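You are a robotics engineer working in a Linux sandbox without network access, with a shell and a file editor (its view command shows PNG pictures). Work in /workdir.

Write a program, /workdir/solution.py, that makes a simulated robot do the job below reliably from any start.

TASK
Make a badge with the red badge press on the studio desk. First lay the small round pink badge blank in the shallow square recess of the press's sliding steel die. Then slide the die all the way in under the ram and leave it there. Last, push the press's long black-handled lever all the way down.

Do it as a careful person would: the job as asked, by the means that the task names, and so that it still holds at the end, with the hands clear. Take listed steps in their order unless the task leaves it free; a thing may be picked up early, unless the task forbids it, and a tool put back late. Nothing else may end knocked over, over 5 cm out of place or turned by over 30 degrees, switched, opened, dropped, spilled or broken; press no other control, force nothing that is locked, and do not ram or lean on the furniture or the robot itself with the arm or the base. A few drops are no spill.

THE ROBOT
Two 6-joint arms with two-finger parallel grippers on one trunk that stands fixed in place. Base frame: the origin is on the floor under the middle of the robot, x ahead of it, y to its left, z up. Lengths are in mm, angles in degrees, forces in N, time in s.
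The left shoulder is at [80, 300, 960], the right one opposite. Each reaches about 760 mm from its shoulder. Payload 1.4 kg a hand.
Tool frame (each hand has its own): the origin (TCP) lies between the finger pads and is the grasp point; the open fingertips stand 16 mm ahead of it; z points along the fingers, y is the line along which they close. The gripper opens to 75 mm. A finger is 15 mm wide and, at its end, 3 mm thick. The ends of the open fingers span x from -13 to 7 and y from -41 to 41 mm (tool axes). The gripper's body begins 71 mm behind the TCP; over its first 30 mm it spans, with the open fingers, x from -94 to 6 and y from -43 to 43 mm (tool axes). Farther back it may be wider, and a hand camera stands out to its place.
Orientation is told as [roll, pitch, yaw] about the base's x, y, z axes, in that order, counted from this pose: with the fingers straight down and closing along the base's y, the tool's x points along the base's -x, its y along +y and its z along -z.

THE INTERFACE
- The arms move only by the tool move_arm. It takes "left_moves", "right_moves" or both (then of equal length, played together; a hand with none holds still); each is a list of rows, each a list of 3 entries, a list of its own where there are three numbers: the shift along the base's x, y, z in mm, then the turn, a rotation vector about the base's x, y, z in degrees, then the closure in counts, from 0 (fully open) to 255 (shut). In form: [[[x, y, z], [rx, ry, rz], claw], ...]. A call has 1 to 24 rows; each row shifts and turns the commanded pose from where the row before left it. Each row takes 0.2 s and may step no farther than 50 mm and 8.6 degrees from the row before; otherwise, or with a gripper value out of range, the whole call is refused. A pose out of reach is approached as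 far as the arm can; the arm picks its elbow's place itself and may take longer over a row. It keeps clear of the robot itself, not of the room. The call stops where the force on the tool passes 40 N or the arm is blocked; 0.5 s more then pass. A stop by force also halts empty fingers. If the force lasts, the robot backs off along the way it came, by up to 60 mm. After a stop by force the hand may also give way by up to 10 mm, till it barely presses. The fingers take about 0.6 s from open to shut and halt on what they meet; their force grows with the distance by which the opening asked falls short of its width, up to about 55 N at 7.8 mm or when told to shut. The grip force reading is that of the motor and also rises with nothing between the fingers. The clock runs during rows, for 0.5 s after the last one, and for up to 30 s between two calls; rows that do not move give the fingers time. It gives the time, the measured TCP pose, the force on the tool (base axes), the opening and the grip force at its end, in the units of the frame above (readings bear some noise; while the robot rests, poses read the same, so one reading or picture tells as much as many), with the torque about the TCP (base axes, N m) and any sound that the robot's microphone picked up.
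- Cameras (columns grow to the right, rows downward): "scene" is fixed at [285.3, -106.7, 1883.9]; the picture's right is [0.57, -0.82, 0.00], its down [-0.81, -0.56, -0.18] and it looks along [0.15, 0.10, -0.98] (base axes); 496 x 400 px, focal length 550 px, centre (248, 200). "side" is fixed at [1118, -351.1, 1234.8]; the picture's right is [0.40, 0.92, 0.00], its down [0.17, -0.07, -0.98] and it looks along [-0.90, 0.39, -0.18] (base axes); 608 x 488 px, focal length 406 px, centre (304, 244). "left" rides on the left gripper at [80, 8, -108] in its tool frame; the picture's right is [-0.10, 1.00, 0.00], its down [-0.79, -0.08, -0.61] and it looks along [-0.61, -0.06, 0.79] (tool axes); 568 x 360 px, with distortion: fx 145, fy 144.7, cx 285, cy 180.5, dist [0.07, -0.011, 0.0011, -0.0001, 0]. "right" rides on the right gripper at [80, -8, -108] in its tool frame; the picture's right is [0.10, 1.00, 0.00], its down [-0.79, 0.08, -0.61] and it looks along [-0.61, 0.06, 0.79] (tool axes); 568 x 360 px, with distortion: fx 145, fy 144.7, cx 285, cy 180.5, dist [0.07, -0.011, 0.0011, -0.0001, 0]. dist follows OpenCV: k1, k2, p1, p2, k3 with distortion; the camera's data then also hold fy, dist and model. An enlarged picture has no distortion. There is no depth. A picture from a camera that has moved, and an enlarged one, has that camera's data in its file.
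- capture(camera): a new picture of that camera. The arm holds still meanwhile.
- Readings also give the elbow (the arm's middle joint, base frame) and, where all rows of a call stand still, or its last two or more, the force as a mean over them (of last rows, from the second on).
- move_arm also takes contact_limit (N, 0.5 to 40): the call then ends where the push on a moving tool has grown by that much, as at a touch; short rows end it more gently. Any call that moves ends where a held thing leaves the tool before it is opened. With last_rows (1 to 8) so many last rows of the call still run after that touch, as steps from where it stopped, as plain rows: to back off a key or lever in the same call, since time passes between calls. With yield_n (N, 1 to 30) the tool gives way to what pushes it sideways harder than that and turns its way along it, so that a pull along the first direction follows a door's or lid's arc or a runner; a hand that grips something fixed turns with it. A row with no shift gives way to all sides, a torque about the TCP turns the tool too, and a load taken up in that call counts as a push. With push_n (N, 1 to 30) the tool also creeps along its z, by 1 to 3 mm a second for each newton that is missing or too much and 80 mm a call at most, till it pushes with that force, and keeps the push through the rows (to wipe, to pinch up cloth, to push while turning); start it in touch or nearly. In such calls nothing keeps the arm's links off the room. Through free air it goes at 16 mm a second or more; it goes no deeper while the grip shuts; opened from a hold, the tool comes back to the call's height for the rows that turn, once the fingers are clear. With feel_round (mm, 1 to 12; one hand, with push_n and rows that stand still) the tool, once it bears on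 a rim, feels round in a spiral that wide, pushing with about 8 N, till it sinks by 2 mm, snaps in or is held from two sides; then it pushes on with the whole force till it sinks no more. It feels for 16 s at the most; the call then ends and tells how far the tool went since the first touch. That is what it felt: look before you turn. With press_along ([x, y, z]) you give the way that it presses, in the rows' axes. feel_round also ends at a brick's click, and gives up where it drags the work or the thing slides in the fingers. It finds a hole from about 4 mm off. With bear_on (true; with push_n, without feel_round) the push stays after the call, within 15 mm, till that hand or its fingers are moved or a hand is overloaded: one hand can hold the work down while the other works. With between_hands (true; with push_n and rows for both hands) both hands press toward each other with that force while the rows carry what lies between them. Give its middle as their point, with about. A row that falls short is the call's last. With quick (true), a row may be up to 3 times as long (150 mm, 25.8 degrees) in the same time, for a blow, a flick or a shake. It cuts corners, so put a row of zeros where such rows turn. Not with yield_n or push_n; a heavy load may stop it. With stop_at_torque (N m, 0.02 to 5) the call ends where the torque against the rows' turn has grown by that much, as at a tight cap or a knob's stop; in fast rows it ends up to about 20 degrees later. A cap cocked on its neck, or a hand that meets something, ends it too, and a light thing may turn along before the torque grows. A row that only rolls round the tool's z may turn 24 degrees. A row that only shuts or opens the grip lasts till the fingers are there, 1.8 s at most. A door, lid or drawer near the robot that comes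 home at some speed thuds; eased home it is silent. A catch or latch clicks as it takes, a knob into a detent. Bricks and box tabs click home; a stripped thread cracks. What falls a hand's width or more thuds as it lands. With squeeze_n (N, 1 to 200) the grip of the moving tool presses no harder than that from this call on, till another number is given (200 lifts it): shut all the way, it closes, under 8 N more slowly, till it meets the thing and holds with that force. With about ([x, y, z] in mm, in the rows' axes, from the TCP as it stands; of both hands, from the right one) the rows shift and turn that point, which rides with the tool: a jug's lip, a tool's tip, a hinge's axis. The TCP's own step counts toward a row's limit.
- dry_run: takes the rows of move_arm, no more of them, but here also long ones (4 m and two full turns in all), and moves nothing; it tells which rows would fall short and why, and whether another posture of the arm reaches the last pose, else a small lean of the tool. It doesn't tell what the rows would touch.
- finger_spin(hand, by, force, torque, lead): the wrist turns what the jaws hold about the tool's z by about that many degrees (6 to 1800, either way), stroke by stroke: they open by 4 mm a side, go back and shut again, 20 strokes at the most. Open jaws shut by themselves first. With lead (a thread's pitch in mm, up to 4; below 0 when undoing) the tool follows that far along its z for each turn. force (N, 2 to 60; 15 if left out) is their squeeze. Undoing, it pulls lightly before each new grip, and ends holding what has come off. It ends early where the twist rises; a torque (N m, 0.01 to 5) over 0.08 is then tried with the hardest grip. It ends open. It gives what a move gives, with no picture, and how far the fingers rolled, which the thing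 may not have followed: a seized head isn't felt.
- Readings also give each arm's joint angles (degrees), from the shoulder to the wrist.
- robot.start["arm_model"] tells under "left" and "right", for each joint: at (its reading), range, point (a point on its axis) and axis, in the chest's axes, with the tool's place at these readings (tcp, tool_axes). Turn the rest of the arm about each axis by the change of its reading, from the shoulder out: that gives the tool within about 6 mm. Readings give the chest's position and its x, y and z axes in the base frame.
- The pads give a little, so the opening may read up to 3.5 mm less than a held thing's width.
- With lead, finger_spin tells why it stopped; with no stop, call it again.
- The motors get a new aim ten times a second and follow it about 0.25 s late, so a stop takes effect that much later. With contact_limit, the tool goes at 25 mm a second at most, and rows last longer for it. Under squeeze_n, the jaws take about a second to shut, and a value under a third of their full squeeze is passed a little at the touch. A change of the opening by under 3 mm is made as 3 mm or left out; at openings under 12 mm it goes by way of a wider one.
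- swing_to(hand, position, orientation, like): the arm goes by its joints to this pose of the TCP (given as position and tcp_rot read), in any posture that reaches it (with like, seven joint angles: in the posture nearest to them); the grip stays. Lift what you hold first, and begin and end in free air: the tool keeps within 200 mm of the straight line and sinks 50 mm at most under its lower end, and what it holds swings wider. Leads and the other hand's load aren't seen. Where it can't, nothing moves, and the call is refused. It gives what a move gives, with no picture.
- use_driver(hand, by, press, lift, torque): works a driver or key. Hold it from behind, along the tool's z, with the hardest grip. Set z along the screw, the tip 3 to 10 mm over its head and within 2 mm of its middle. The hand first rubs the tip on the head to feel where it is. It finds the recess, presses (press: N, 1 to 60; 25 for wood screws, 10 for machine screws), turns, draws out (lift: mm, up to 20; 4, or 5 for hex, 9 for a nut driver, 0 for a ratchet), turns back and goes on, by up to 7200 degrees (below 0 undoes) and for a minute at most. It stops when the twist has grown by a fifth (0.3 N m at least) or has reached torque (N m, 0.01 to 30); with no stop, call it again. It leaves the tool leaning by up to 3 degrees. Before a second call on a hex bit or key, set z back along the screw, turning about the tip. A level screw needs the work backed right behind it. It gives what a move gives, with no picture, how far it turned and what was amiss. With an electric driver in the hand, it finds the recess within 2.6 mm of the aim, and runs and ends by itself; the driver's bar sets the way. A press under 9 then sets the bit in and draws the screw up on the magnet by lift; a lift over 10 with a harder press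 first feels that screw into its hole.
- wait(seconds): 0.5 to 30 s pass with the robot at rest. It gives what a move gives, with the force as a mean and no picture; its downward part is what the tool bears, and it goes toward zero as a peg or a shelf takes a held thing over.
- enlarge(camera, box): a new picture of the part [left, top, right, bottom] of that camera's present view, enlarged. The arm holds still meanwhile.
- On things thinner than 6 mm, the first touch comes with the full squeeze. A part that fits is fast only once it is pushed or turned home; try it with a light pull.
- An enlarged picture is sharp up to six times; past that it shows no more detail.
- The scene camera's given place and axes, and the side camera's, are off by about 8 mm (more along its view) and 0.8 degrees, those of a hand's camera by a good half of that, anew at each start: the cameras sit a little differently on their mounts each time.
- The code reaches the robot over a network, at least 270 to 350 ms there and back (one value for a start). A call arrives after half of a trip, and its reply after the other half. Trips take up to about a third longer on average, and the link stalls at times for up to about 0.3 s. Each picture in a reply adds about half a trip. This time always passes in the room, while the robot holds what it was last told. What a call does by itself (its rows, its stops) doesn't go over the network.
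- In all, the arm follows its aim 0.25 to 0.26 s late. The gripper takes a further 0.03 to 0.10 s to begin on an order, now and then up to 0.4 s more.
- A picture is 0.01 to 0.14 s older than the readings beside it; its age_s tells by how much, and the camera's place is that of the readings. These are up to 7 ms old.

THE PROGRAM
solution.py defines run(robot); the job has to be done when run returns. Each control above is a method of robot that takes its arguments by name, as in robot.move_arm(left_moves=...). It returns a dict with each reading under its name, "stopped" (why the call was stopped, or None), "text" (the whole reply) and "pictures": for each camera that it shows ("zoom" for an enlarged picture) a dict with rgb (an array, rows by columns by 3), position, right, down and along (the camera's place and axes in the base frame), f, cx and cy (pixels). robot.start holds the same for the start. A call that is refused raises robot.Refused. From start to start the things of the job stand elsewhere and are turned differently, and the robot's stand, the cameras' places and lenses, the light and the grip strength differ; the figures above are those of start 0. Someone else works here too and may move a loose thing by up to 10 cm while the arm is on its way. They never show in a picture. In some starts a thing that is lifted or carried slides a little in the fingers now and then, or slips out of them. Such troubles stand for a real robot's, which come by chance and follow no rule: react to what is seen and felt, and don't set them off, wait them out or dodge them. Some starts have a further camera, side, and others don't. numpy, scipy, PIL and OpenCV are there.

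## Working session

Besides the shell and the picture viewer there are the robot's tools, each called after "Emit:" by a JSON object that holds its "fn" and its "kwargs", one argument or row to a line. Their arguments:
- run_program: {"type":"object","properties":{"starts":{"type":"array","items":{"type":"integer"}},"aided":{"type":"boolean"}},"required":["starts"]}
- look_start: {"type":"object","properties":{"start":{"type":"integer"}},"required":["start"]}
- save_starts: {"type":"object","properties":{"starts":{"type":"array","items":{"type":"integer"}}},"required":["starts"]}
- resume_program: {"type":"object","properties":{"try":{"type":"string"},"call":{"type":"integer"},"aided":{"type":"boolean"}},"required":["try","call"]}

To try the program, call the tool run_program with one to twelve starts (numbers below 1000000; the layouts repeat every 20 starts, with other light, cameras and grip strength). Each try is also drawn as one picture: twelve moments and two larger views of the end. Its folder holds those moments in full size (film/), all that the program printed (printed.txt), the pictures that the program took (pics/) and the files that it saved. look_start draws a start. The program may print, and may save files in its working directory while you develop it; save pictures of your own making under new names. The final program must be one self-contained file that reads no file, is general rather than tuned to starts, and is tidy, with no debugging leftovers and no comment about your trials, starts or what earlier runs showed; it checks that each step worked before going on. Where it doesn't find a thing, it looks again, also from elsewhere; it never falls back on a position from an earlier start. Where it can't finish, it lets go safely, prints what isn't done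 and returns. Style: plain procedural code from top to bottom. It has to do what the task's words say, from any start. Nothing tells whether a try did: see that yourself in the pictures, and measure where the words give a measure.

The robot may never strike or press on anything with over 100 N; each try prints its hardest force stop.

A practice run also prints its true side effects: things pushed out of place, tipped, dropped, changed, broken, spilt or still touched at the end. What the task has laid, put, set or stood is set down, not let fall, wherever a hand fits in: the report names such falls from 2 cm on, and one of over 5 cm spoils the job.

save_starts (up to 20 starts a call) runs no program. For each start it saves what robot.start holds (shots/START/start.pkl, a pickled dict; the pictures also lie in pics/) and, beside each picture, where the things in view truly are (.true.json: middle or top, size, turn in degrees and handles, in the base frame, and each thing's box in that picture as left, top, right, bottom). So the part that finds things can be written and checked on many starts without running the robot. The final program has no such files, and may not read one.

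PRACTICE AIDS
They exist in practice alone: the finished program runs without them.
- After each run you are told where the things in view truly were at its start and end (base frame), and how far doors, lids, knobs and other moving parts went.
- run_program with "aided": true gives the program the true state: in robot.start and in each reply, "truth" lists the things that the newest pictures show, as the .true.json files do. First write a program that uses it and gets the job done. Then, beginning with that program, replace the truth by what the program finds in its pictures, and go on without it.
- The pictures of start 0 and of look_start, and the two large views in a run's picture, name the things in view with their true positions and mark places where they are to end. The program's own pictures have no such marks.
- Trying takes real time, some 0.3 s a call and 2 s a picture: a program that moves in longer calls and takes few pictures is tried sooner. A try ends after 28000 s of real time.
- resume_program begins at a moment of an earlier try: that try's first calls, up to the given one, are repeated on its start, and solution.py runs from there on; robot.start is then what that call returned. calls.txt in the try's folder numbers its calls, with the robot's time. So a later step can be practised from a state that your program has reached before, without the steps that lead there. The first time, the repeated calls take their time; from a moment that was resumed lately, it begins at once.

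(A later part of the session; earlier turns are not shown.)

View /workdir/pics/m.png

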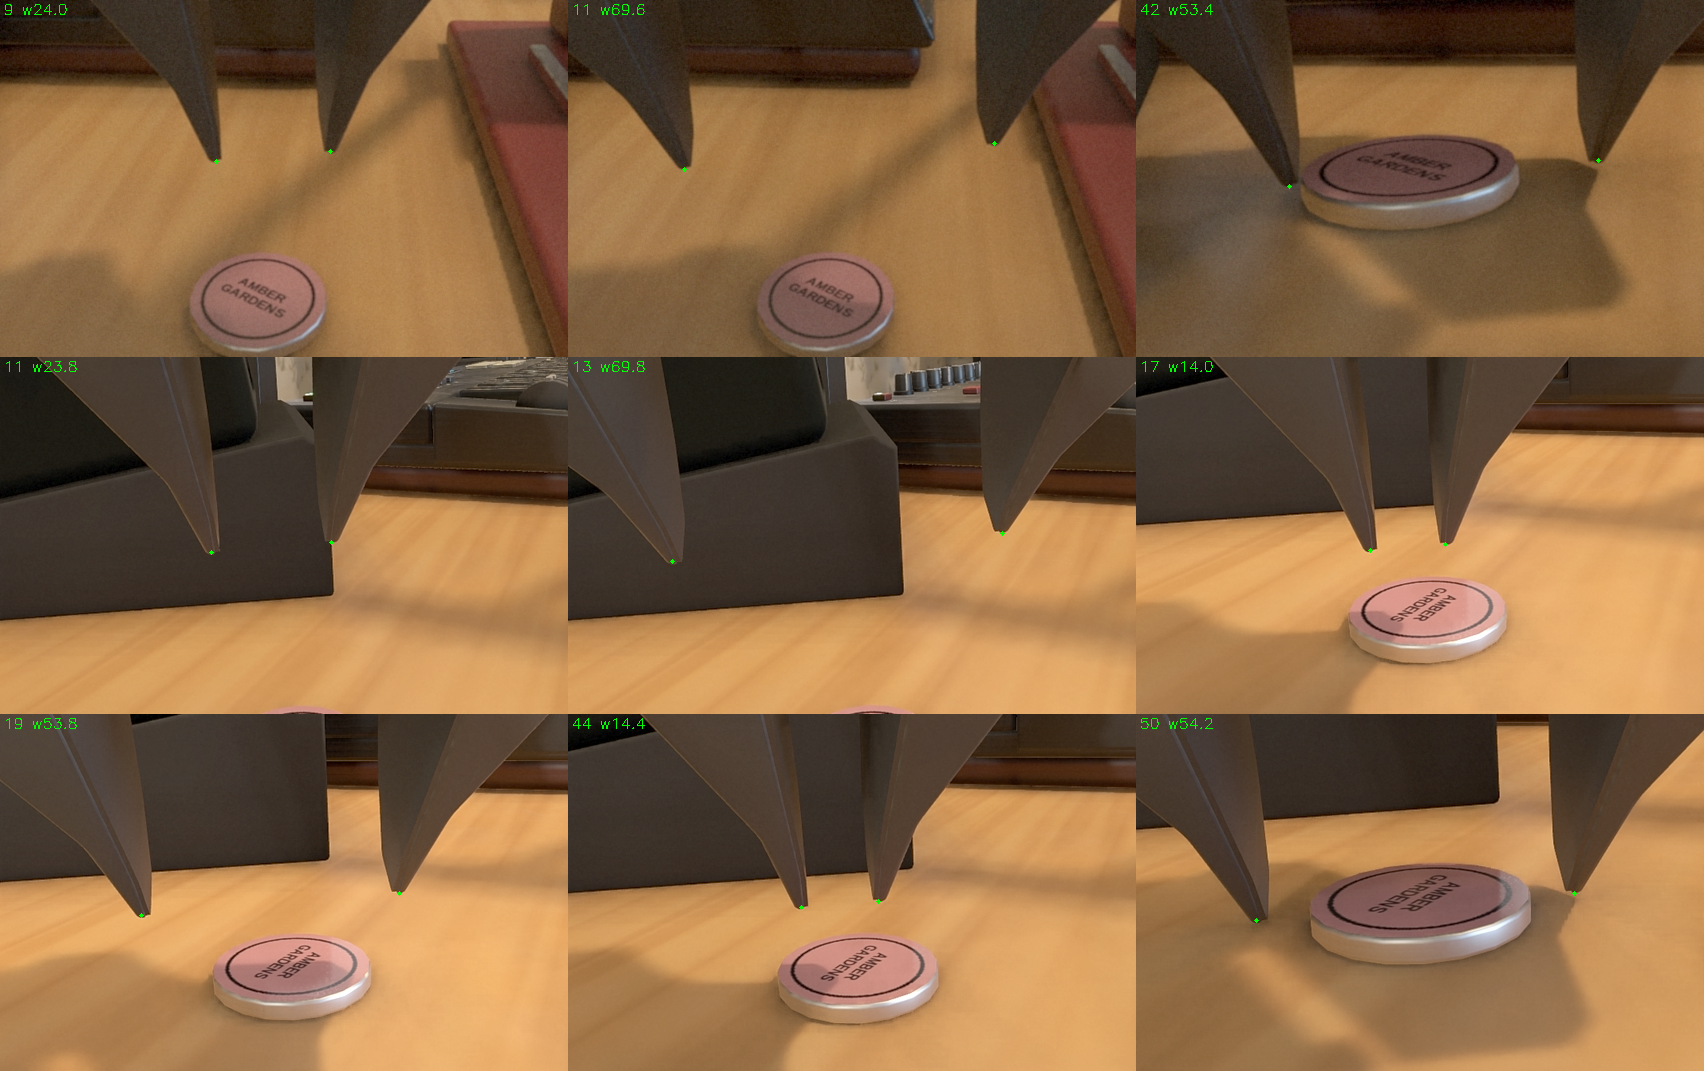

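```bash
cd /workdir && cat see.py
```

```text
"""Makes a badge: lays the blank in the die's recess, slides the die under the ram, pushes the lever down.

Lengths are in mm, angles in degrees, forces in N. A pose or frame is a pair (position, rotation matrix).
The press frame has its origin under the middle of the base, u along the slide, v to the left and z up.
"""
import cv2
import numpy as np
from scipy.optimize import least_squares
from scipy.spatial.transform import Rotation

UP = np.array([0., 0., 1.])
DOWNWARD = np.diag([-1., 1., -1.])

# The things of the job.
BLANK_RADIUS, BLANK_HEIGHT, RING_RADIUS = 19.5, 4., 15.72
DIE_U, DIE_TOP, DIE_TRAVEL = -80.15, 39.95, 115.
RECESS_U, RECESS_DEPTH, RECESS_PLAY = -79.9, 3., 1.1
KNOB_U, KNOB_TOP = -135.15, 61.9
PIVOT_U, PIVOT_Z, LEVER_LENGTH = 102., 190., 231.
LEVER_UP, LEVER_DOWN = 55., 3.8  # the lever's rise at rest, and with the ram on the blank
RED, STEEL, BLACK, WOOD, NOTHING = range(5)

# In tool axes: the corner on which a forward-leaning fingertip touches down, and its end as the hand's camera sees it.
TIP, APEX = np.array([7., 0., 16.]), np.array([5., 0., 15.1])
# The joints' stiffness in N mm/rad, from the shoulder to the wrist.
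STIFFNESS = np.array([80e3, 80e3, 80e3, 10e3, 10e3, 10e3])
# A turn of the joints that takes the hand a little up and forward.
DETOUR = np.array([1., -1.5, -1.5, -1.5, 0., 0.])
# The fingers' opening round the blank, their flattest lean at the desk, and how deep they fork the lever's handle.
OPENING, FLATTEST, FORK_DEPTH = 54., 50., 56.


# ---------------------------------------------------------------- geometry

def turn(vector):
    return Rotation.from_rotvec(np.asarray(vector, float), degrees=True).as_matrix()


def twist(rotation):
    return Rotation.from_matrix(rotation).as_rotvec(degrees=True)


def length(vector):
    return np.linalg.norm(vector, axis=-1)


def unit(vector):
    return vector / np.maximum(length(vector), 1e-9)[..., None]


def heading(vector):
    return np.degrees(np.arctan2(vector[1], vector[0]))


def tilt_to(normal):
    """The shortest rotation that takes the vertical to this normal."""
    axis = np.cross(UP, normal)
    return turn(axis / max(length(axis), 1e-15) * np.degrees(np.arctan2(length(axis), normal[2])))


def place(frame, points):
    return frame[0] + np.asarray(points, float) @ frame[1].T


def local(frame, points):
    return (np.asarray(points, float) - frame[0]) @ frame[1]


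def circle(centre, normal, radius, angles):
    flat = np.c_[np.cos(angles), np.sin(angles), 0 * angles]
    return centre + np.multiply.outer(radius, flat @ tilt_to(normal).T)


# ---------------------------------------------------------------- pictures

def eye_of(picture):
    """The camera's pose; its axes are the picture's right, down and along."""
    u, _, vt = np.linalg.svd(np.array([picture['right'], picture['down'], picture['along']]).T)
    return np.array(picture['position'], float), u @ vt


def pixels(picture, eye, points):
    seen = local(eye, points)
    xy = seen[..., :2] / np.maximum(seen[..., 2:], 1e-3)
    if 'dist' in picture:
        r2 = np.minimum((xy ** 2).sum(-1, keepdims=True), 6.)
        xy = xy * (1 + picture['dist'][0] * r2 + picture['dist'][1] * r2 ** 2)
    return xy * [picture['f'], picture.get('fy', picture['f'])] + [picture['cx'] - .5, picture['cy'] - .5]


def ray_of(picture, eye, pixel):
    """The line of sight through a pixel of a picture that has no distortion."""
    xy = (np.asarray(pixel) + .5 - [picture['cx'], picture['cy']]) / picture['f']
    return unit(eye[1] @ np.r_[xy, 1.])


def inside(picture, px, margin=2):
    rows, columns = picture['rgb'].shape[:2]
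    return ((px > margin) & (px < np.array([columns, rows]) - 1 - margin)).all(-1)


def sample(image, px):
    grid = px.reshape(len(px), -1, 2).astype(np.float32)
    values = cv2.remap(image, grid[..., 0], grid[..., 1], cv2.INTER_LINEAR, borderMode=cv2.BORDER_REPLICATE)
    return values.reshape(px.shape[:-1])


def channels(picture):
    """Redness, in which the desk is neutral, and brightness."""
    rgb = picture['rgb'].astype(np.float32)
    return rgb @ np.float32([1, -2, 1]), rgb.mean(2)


def pinkness(rgb):
    logs = np.log(rgb.astype(np.float32) + 5)
    red, blue = logs[..., 0] - logs[..., 1], logs[..., 2] - logs[..., 1]
    return np.clip(np.minimum(np.minimum(red - .15, .95 - red), blue + .48) / .16, 0, 1)


def top_view(picture, eye, image, height, corner, size, step):
    """The image laid out on a level plane; columns run along x and rows along y."""
    x, y = np.meshgrid(corner[0] + step * np.arange(size[0]), corner[1] + step * np.arange(size[1]))
    points = np.stack([x, y, np.full(x.shape, height)], -1)
    px = pixels(picture, eye, points)
    return sample(image, px) * (inside(picture, px, 0) & (unit(points - eye[0]) @ eye[1][:, 2] > .35))


# ---------------------------------------------------------------- seeing the press

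def press_parts(slide):
    """Boxes (low corner, high corner, rounding, colour, outline points per edge) and upright posts."""
    die = DIE_U + slide
    boxes = [((-140, -75, 0), (140, 75, 16), 4, RED, (90, 50, 6)),
             ((-130.1, 36.4, 16), (70.5, 44.15, 24), 1, STEEL, (70, 3, 2)),
             ((-130.1, -44.15, 16), (70.5, -36.4, 24), 1, STEEL, (70, 3, 2)),
             ((die - 33.65, -33.65, 16), (die + 33.65, 33.65, DIE_TOP), 2, STEEL, (30, 30, 8)),
             ((die - 62.05, -11.7, 28), (die - 33.65, 11.7, 38), 1.5, BLACK, (10, 8, 2)),
             ((81, -21.7, 16), (125, 21.7, 190), 4, RED, (8, 8, 30)),
             ((15.3, -21.9, 115.6), (85, 21.9, 150), 4, RED, (12, 8, 8))]
    posts = [(KNOB_U + slide, 7.8, 38, KNOB_TOP, BLACK), (35, 24, 60, 80, STEEL), (35, 8, 80, 180, STEEL)]
    return boxes, posts


def first_hit(parts, origin, rays, skip=-1):
    """Distance to, and colour of, the first part that each ray meets."""
    rays = np.where(np.abs(rays) < 1e-9, 1e-9, rays)
    far = np.where(rays[:, 2] < 0, -origin[2] / rays[:, 2], 1e6)
    colour = np.where(rays[:, 2] < 0, WOOD, NOTHING)
    spans = []
    for low, high, _, kind, _ in parts[0]:
        a, b = (low - origin) / rays, (high - origin) / rays
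        spans.append((np.minimum(a, b).max(1), np.maximum(a, b).min(1), kind))
    for u, radius, bottom, top, kind in parts[1]:
        offset, square = origin[:2] - [u, 0], (rays[:, :2] ** 2).sum(1)
        middle = -rays[:, :2] @ offset / square
        half = np.sqrt(np.maximum(middle ** 2 - (offset @ offset - radius ** 2) / square, 0))
        a, b = (bottom - origin[2]) / rays[:, 2], (top - origin[2]) / rays[:, 2]
        spans.append((np.maximum(middle - half, np.minimum(a, b)), np.minimum(middle + half, np.maximum(a, b)), kind))
    for number, (near, back, kind) in enumerate(spans):
        hit = (near < back) & (near > 0) & (near < far) & (skip != number)
        far, colour = np.where(hit, near, far), np.where(hit, kind, colour)
    return far, colour


def outline(parts, origin):
    """Points on the parts' outlines as seen from origin, with outward normals, part numbers and colours."""
    pieces = []

    def add(points, normals, number, kind, keep):
        pieces.append((points[keep], normals[keep], np.full(keep.sum(), number), np.full(keep.sum(), kind)))

    for number, (low, high, rounding, kind, counts) in enumerate(parts[0]):
        ends = {-1: np.array(low) + rounding, 1: np.array(high) - rounding}
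        for axis, a, b in ((0, 1, 2), (1, 0, 2), (2, 0, 1)):
            for side_a, side_b in ((-1, -1), (-1, 1), (1, -1), (1, 1)):
                if kind == STEEL and (axis == 2 or side_b < 0 or origin[2] < high[2]):
                    continue
                points = np.linspace(ends[-1], ends[1], 2 * counts[axis] + 1)[1::2]
                points[:, a], points[:, b] = ends[side_a][a], ends[side_b][b]
                normals = unit(np.cross(np.eye(3)[axis], points - origin))
                normals *= np.sign(normals[:, a] * side_a + normals[:, b] * side_b)[:, None]
                keep = (normals[:, a] * side_a >= 0) & (normals[:, b] * side_b >= 0)
                add(points + rounding * normals, normals, number, kind, keep)
    u, radius, bottom, top, kind = parts[1][0]
    towards = (origin - [u, 0, 0]) * [1, 1, 0]
    sine = min(radius / length(towards), 1)
    for side in (-1, 1):
        normal = unit(towards) * sine + side * np.cross(UP, unit(towards)) * np.sqrt(1 - sine ** 2)
        points = np.linspace([u, 0, bottom + 3], [u, 0, top - 3], 10) + radius * normal
        add(points, np.tile(normal, (10, 1)), len(parts[0]), kind, np.ones(10, bool))
    radial = circle(0, UP, 1., np.linspace(0, 2 * np.pi, 24, endpoint=False))
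    points = [u, 0, top - 1] + (radius - 1) * radial
    normals = unit(np.cross(np.cross(UP, radial), points - origin))
    normals *= np.sign((normals * (radial + UP)).sum(1))[:, None]
    add(points + normals, normals, len(parts[0]), kind, ((normals * radial).sum(1) >= 0) & (normals[:, 2] >= 0))
    return [np.concatenate(column) for column in zip(*pieces)]


def visible_edges(picture, eye, parts):
    """The outline points in view, their normals, what changes outward (1 redder, -1 less red, 2 brighter) and
    which of them slide with the die."""
    points, normals, numbers, kinds = outline(parts, eye[0])
    px = pixels(picture, eye, points)
    keep = inside(picture, px, 4) & (unit(points - eye[0]) @ eye[1][:, 2] > .3)
    if 'hidden' in picture:
        keep &= sample(picture['hidden'], px) < .5
    behind = []
    for offset in (-1.5, 0, 1.5, 3):
        far, colour = first_hit(parts, eye[0], unit(points + offset * normals - eye[0]), numbers)
        keep &= far > length(points - eye[0]) - 2
        behind.append(colour)
    back = behind[2]
    change = np.select([(kinds != RED) & (back == RED), (kinds == RED) & (back == WOOD),
                        (kinds == BLACK) & ((back == STEEL) | (back == WOOD))], [1, -1, 2])
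    keep &= (behind[1] == back) & (behind[3] == back) & (change != 0)
    return points[keep], normals[keep], change[keep], np.isin(numbers[keep], (3, 4, 7))


def trace_edges(picture, eye, points, normals, change, reach):
    """Where the picture shows each edge within reach pixels, the direction across it, and whether it does."""
    red, light = channels(picture)
    px = pixels(picture, eye, points)
    along = unit(pixels(picture, eye, points + .2 * np.cross(normals, unit(points - eye[0]))) - px)
    across = along[:, ::-1] * [1, -1]
    across *= np.sign((across * (pixels(picture, eye, points + .2 * normals) - px)).sum(1))[:, None]
    steps = np.arange(-reach - 3, reach + 3.01, .5)
    grid = (px[:, None, None] + steps[:, None, None] * across[:, None, None]
            + np.arange(-2, 3)[:, None] * along[:, None, None])
    profile = np.where((change == 2)[:, None], sample(light, grid).mean(2),
                       sample(red, grid).mean(2) * np.sign(change)[:, None])
    taps = np.arange(-6, 7) * .5
    kernel = taps * np.exp(-taps ** 2 / 2.88)
    slope = cv2.filter2D(profile.astype(np.float32), -1, np.float32(kernel / (kernel @ taps))[None])[:, 6:-6]
    steps = steps[6:-6]
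    best = np.argmax(slope * np.exp(-.5 * (steps / reach) ** 2), 1)
    peak = np.clip(best, 1, len(steps) - 2)
    a, b, c = (slope[np.arange(len(peak)), peak + k] for k in (-1, 0, 1))
    offset = steps[peak] + .5 * np.clip((a - c) / np.minimum(2 * (a - 2 * b + c), -1e-6), -1, 1)
    return px + offset[:, None] * across, across, (best == peak) & (b > 2.5)


def aim_at_press(picture, eye, parts, span):
    """Turns the camera by up to span degrees so that the model lies best on the picture."""
    points, normals, change, _ = visible_edges(picture, eye, parts)
    points, normals, change = points[change != 2], normals[change != 2], change[change != 2]
    if len(points) < 20:
        return eye
    red, light = channels(picture)
    distance = np.median(length(points - eye[0]))
    image = cv2.GaussianBlur(red / (light + 25), (0, 0), max(1.5 * picture['f'] / distance, .7))
    pairs = np.stack([points + 3 * normals, points - 3 * normals], 1)
    angles = np.arange(-span, span + .01, np.degrees(2.5 / distance))
    best = (-1, eye)
    for spin in Rotation.from_rotvec([(a, b, c) for a in angles for b in angles for c in (-5, -2.5, 0, 2.5, 5)],
                                     degrees=True).as_matrix():
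        px = pixels(picture, (eye[0], eye[1] @ spin), pairs)
        values = sample(image, px)
        score = (np.tanh(3 * (values[:, 0] - values[:, 1]) * change) * inside(picture, px).all(1)).mean()
        if score > best[0]:
            best = (score, (eye[0], eye[1] @ spin))
    return best[1]


def fit_press(picture, camera, frame, slide, reaches, span=0, level=0.):
    """Fits the press's model to a picture. Returns its frame, the die's slide and the share of the edges that fit."""
    eye = local(frame, camera[0]), frame[1].T @ camera[1]
    if span:
        eye = aim_at_press(picture, eye, press_parts(slide), span)
    for reach in reaches:
        points, normals, change, sliding = visible_edges(picture, eye, press_parts(slide))
        if len(points) < 40:
            return frame, slide, 0.
        found, across, good = trace_edges(picture, eye, points, normals, change, reach)
        pivot = points.mean(0)

        def moved_eye(x):
            spin = turn(x[:3])
            return pivot + spin @ (eye[0] - pivot) + x[3:6], spin @ eye[1]

        def misses(x):
            trial = moved_eye(x)
            px = pixels(picture, trial, points + np.outer(sliding, [x[6] * (reach < 6), 0, 0]))
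            slant = np.degrees(camera[1] @ trial[1].T @ UP)[:2]
            return np.r_[((px - found) * across).sum(1)[good], .3 * x, np.tile(slant * level, 20)]

        fit = least_squares(misses, np.zeros(7), loss='cauchy', f_scale=max(reach / 6, .5))
        eye, slide = moved_eye(fit.x), slide + fit.x[6]
    fits = np.zeros(len(points), bool)
    fits[good] = np.abs(fit.fun[:good.sum()]) < 1
    rotation = camera[1] @ eye[1].T
    return (camera[0] - rotation @ eye[0], rotation), slide, min(fits.mean(), .2 + fits[sliding].sum() / max(sliding.sum(), 20))


def press_guesses(picture):
    """Frames in which the red base, with the steel die on it, matches a picture from afar; the best come first."""
    red, light = channels(picture)
    image = np.clip((red / (light + 25) - .25) / .3, 0, 1)
    step, corner = 5., np.array([0., -900.])
    x, y = np.meshgrid(*[step * np.arange(-36, 37)] * 2)
    matches = []
    for height in np.arange(650., 851., 40.):
        top = top_view(picture, eye_of(picture), image, height + 20, corner, (220, 360), step)
        for yaw in range(-180, 180, 5):
            u, v, _ = np.tensordot(turn([0, 0, -yaw]), [x, y, 0 * x], 1)
            pattern = np.select([(abs(u - DIE_U) < 38) & (abs(v) < 44), (abs(u) < 140) & (abs(v) < 75),
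                                 (abs(u) < 165) & (abs(v) < 100)], [-1.5, 1., -1.])
            scores = cv2.filter2D(top, -1, np.float32(pattern))
            row, column = np.unravel_index(scores.argmax(), scores.shape)
            matches.append((scores.max(), np.r_[corner + step * np.array([column, row]), height], yaw))
    matches.sort(key=lambda match: -match[0])
    frames = []
    for _, origin, yaw in matches:
        rotation = turn([0, 0, yaw])
        if all(length(origin - other[0]) > 35 or rotation[:, 0] @ other[1][:, 0] < .9 for other in frames):
            frames.append((origin, rotation))
        if len(frames) == 8:
            break
    return frames


def press_from_afar(picture):
    """The best fit of the press to a fixed camera's picture."""
    fits = [fit_press(picture, eye_of(picture), guess, 0., (5, 4, 3, 2), level=1.) for guess in press_guesses(picture)]
    return max(fits, key=lambda fit: fit[2])


# ---------------------------------------------------------------- seeing the blank

def blank_guesses(picture, eye, height, count=3):
    """Places at this height where a pink patch of the blank's size shows; the best come first."""
    step, corner = 3., np.array([100., -750.])
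    top = top_view(picture, eye, pinkness(picture['rgb']), height, corner, (270, 500), step)
    radius = np.hypot(*np.meshgrid(*[step * np.arange(-13, 14)] * 2))
    disc, rim = radius < 17, (radius > 25) & (radius < 38)
    scores = cv2.filter2D(top, -1, np.float32(disc / disc.sum() - rim / rim.sum()))
    guesses = []
    while len(guesses) < count and scores.max() > .15:
        row, column = np.unravel_index(scores.argmax(), scores.shape)
        guesses.append(np.r_[corner + step * np.array([column, row]), height])
        cv2.circle(scores, (int(column), int(row)), 14, 0, -1)
    return guesses


def match_ring(picture, eye, centre, normal, slant):
    """Searches an enlarged picture for the blank's printed ring, at about this distance and within this slant."""
    distance = local(eye, centre)[2]
    size = RING_RADIUS * picture['f'] / distance
    kernel = cv2.getStructuringElement(cv2.MORPH_ELLIPSE, (int(size / 10) * 2 + 3,) * 2)
    rgb = cv2.GaussianBlur(picture['rgb'].astype(np.float32), (0, 0), .8)
    ground = cv2.morphologyEx(rgb, cv2.MORPH_CLOSE, kernel)
    dark = np.clip((ground - rgb)[..., 0] / (ground[..., 0] + 10) - .03, 0, .15) / .15 * pinkness(ground)
    shrink = min(24 / size, 1)
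    dark = cv2.resize(cv2.dilate(dark, np.ones((int(1.5 / shrink),) * 2)), None, fx=shrink, fy=shrink,
                      interpolation=cv2.INTER_AREA)
    dark = cv2.GaussianBlur(dark, (0, 0), .6)
    angles = np.linspace(0, 2 * np.pi, 90, endpoint=False)
    tilts = np.arange(-slant, slant + .01, 4.)
    best = (-1,)
    for scale in (.85, .92, 1., 1.08, 1.17):
        for trial in [turn([a, b, 0]) @ normal for a in tilts for b in tilts]:
            ring = pixels(picture, eye, circle(centre, trial, RING_RADIUS * scale, angles))
            cells = np.clip(np.rint((ring - pixels(picture, eye, centre)) * shrink), -40, 40).astype(int) + 40
            pattern = np.zeros((81, 81), np.float32)
            np.add.at(pattern, (cells[:, 1], cells[:, 0]), 1 / len(angles))
            scores = cv2.filter2D(dark, -1, pattern, borderType=cv2.BORDER_CONSTANT)
            if scores.max() > best[0]:
                best = (scores.max(), np.unravel_index(scores.argmax(), scores.shape)[::-1], scale, trial)
    _, cell, scale, trial = best
    ray = ray_of(picture, eye, (np.array(cell) + .5) / shrink - .5)
    spin = Rotation.align_vectors([ray], [unit(centre - eye[0])])[0].as_matrix()
    return eye[0] + ray * length(centre - eye[0]) / scale, spin @ trial


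def fit_ring(picture, eye, centre, normal, firm=.02):
    """Fits the printed ring. Returns the middle of the blank's top, its normal and the share of the ring that fits."""
    red = picture['rgb'][..., 0].astype(np.float32)
    angles = np.linspace(0, 2 * np.pi, 120, endpoint=False)
    rows, first = np.arange(len(angles)), normal
    for reach in (2.5, 2., 1.5, 1.):
        radii = RING_RADIUS + np.arange(-reach - 1.5, reach + 1.51, .1)
        grid = pixels(picture, eye, circle(centre, normal, radii, angles)).transpose(1, 0, 2)
        profile = cv2.GaussianBlur(sample(red, grid), (0, 0), 3, sigmaY=.7)
        beside = np.minimum(profile[:, :-30], profile[:, 30:])
        depth = (beside - profile[:, 15:-15]) / (beside + 10)
        dip = np.argmax(depth, 1) + 15
        dip += np.argmin(profile[rows[:, None], dip[:, None] + np.arange(-4, 5)], 1) - 4
        a, b, c = (profile[rows, dip + k] for k in (-2, 0, 2))
        radius = radii[dip] + .2 * np.clip((a - c) / np.maximum(2 * (a - 2 * b + c), 1e-6), -1, 1)
        good = (depth.max(1) > .05) & inside(picture, grid).all(1)
        if 'hidden' in picture:
            good &= sample(picture['hidden'], grid[rows, dip]) < .5
        if good.sum() < 20:
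            return centre, normal, 0.
        found = pixels(picture, eye, centre + radius[:, None] * circle(0, normal, 1., angles))[good]
        along = unit(pixels(picture, eye, circle(centre, normal, RING_RADIUS, angles[good] + .01))
                     - pixels(picture, eye, circle(centre, normal, RING_RADIUS, angles[good])))

        def misses(x):
            trial = turn([x[3], x[4], 0]) @ normal
            gaps = pixels(picture, eye, circle(centre + x[:3], trial, RING_RADIUS, angles[good])) - found
            return np.r_[gaps[:, 0] * along[:, 1] - gaps[:, 1] * along[:, 0],
                         np.degrees(trial - first) * firm, x[:3] * .02]

        fit = least_squares(misses, np.zeros(5), loss='cauchy', f_scale=max(reach - .6, .4))
        centre, normal = centre + fit.x[:3], turn([fit.x[3], fit.x[4], 0]) @ normal
    return centre, normal, (np.abs(fit.fun[:-6]) < .8).sum() / len(angles)


# ---------------------------------------------------------------- seeing the hand

def hand_hulls(width):
    """Corners, in tool axes, of convex shapes that hold the two fingers and the gripper's body."""
    sections = ((17, -6, 6, 0, 3.5), (-20, -30, 7, -1, 11), (-71, -94, 7, -3, 26))
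    fingers = [np.array([[x, side * (width / 2 + y), z] for z, *spans in sections for x in spans[:2] for y in spans[2:]])
               for side in (-1, 1)]
    return fingers + [np.array([[x, y, z] for x in (-94, 8) for y in (-50, 50) for z in (-71, -105)])]


def cover(picture, eye, shapes, margin):
    """Marks the pixels behind these convex shapes as hidden."""
    hidden = picture.setdefault('hidden', np.zeros(picture['rgb'].shape[:2], np.float32))
    for corners in shapes:
        hull = cv2.convexHull(np.clip(pixels(picture, eye, corners), -5000, 5000).astype(np.int32))
        cv2.fillConvexPoly(hidden, hull, 1)
        cv2.polylines(hidden, [hull], True, 1, 1 + 2 * margin)


def fingertips(width):
    return np.array([APEX + [0, side * (width / 2 + 1.3), 0] for side in (-1, 1)])


def find_tips(picture, backdrop, eye, tool, width):
    """The fingertips' pixels, told from a like picture with the fingers elsewhere; None where they don't stand out."""
    red, behind = (cv2.GaussianBlur(p['rgb'][..., 0].astype(np.float32), (0, 0), .8) for p in (picture, backdrop))
    behind = cv2.erode(behind, np.ones((9, 9)))
    expected = pixels(picture, eye, place(tool, fingertips(width)))
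    across = unit(expected[1] - expected[0])
    scale = length(expected[1] - expected[0]) / (width + 2.6)
    ahead = across[::-1] * [1, -1]
    ahead *= np.sign(ahead @ (expected.mean(0) - pixels(picture, eye, place(tool, [-10, 0, -10]))))
    px = np.stack(np.meshgrid(np.arange(red.shape[1]), np.arange(red.shape[0])), -1)
    found = []
    for guess in expected:
        forward, sideways = (px - guess) @ ahead / scale, (px - guess) @ across / scale
        window = (np.abs(sideways) < 16) & (forward > -20) & (forward < 16)
        core = window & (red < .55 * behind)
        if core.sum() < 100:
            return None
        dark = np.median(red[core])
        mask = window & (red < .6 * dark + .4 * behind) & (behind > 1.5 * dark)
        _, labels, stats, _ = cv2.connectedComponentsWithStats(np.uint8(mask))
        finger = labels == 1 + np.argmax(stats[1:, cv2.CC_STAT_AREA])
        end = forward[finger].max()
        apex = finger & (forward > end - 1.2)
        found.append(guess + scale * (end * ahead + sideways[apex].mean() * across))
    return np.array(found)
```

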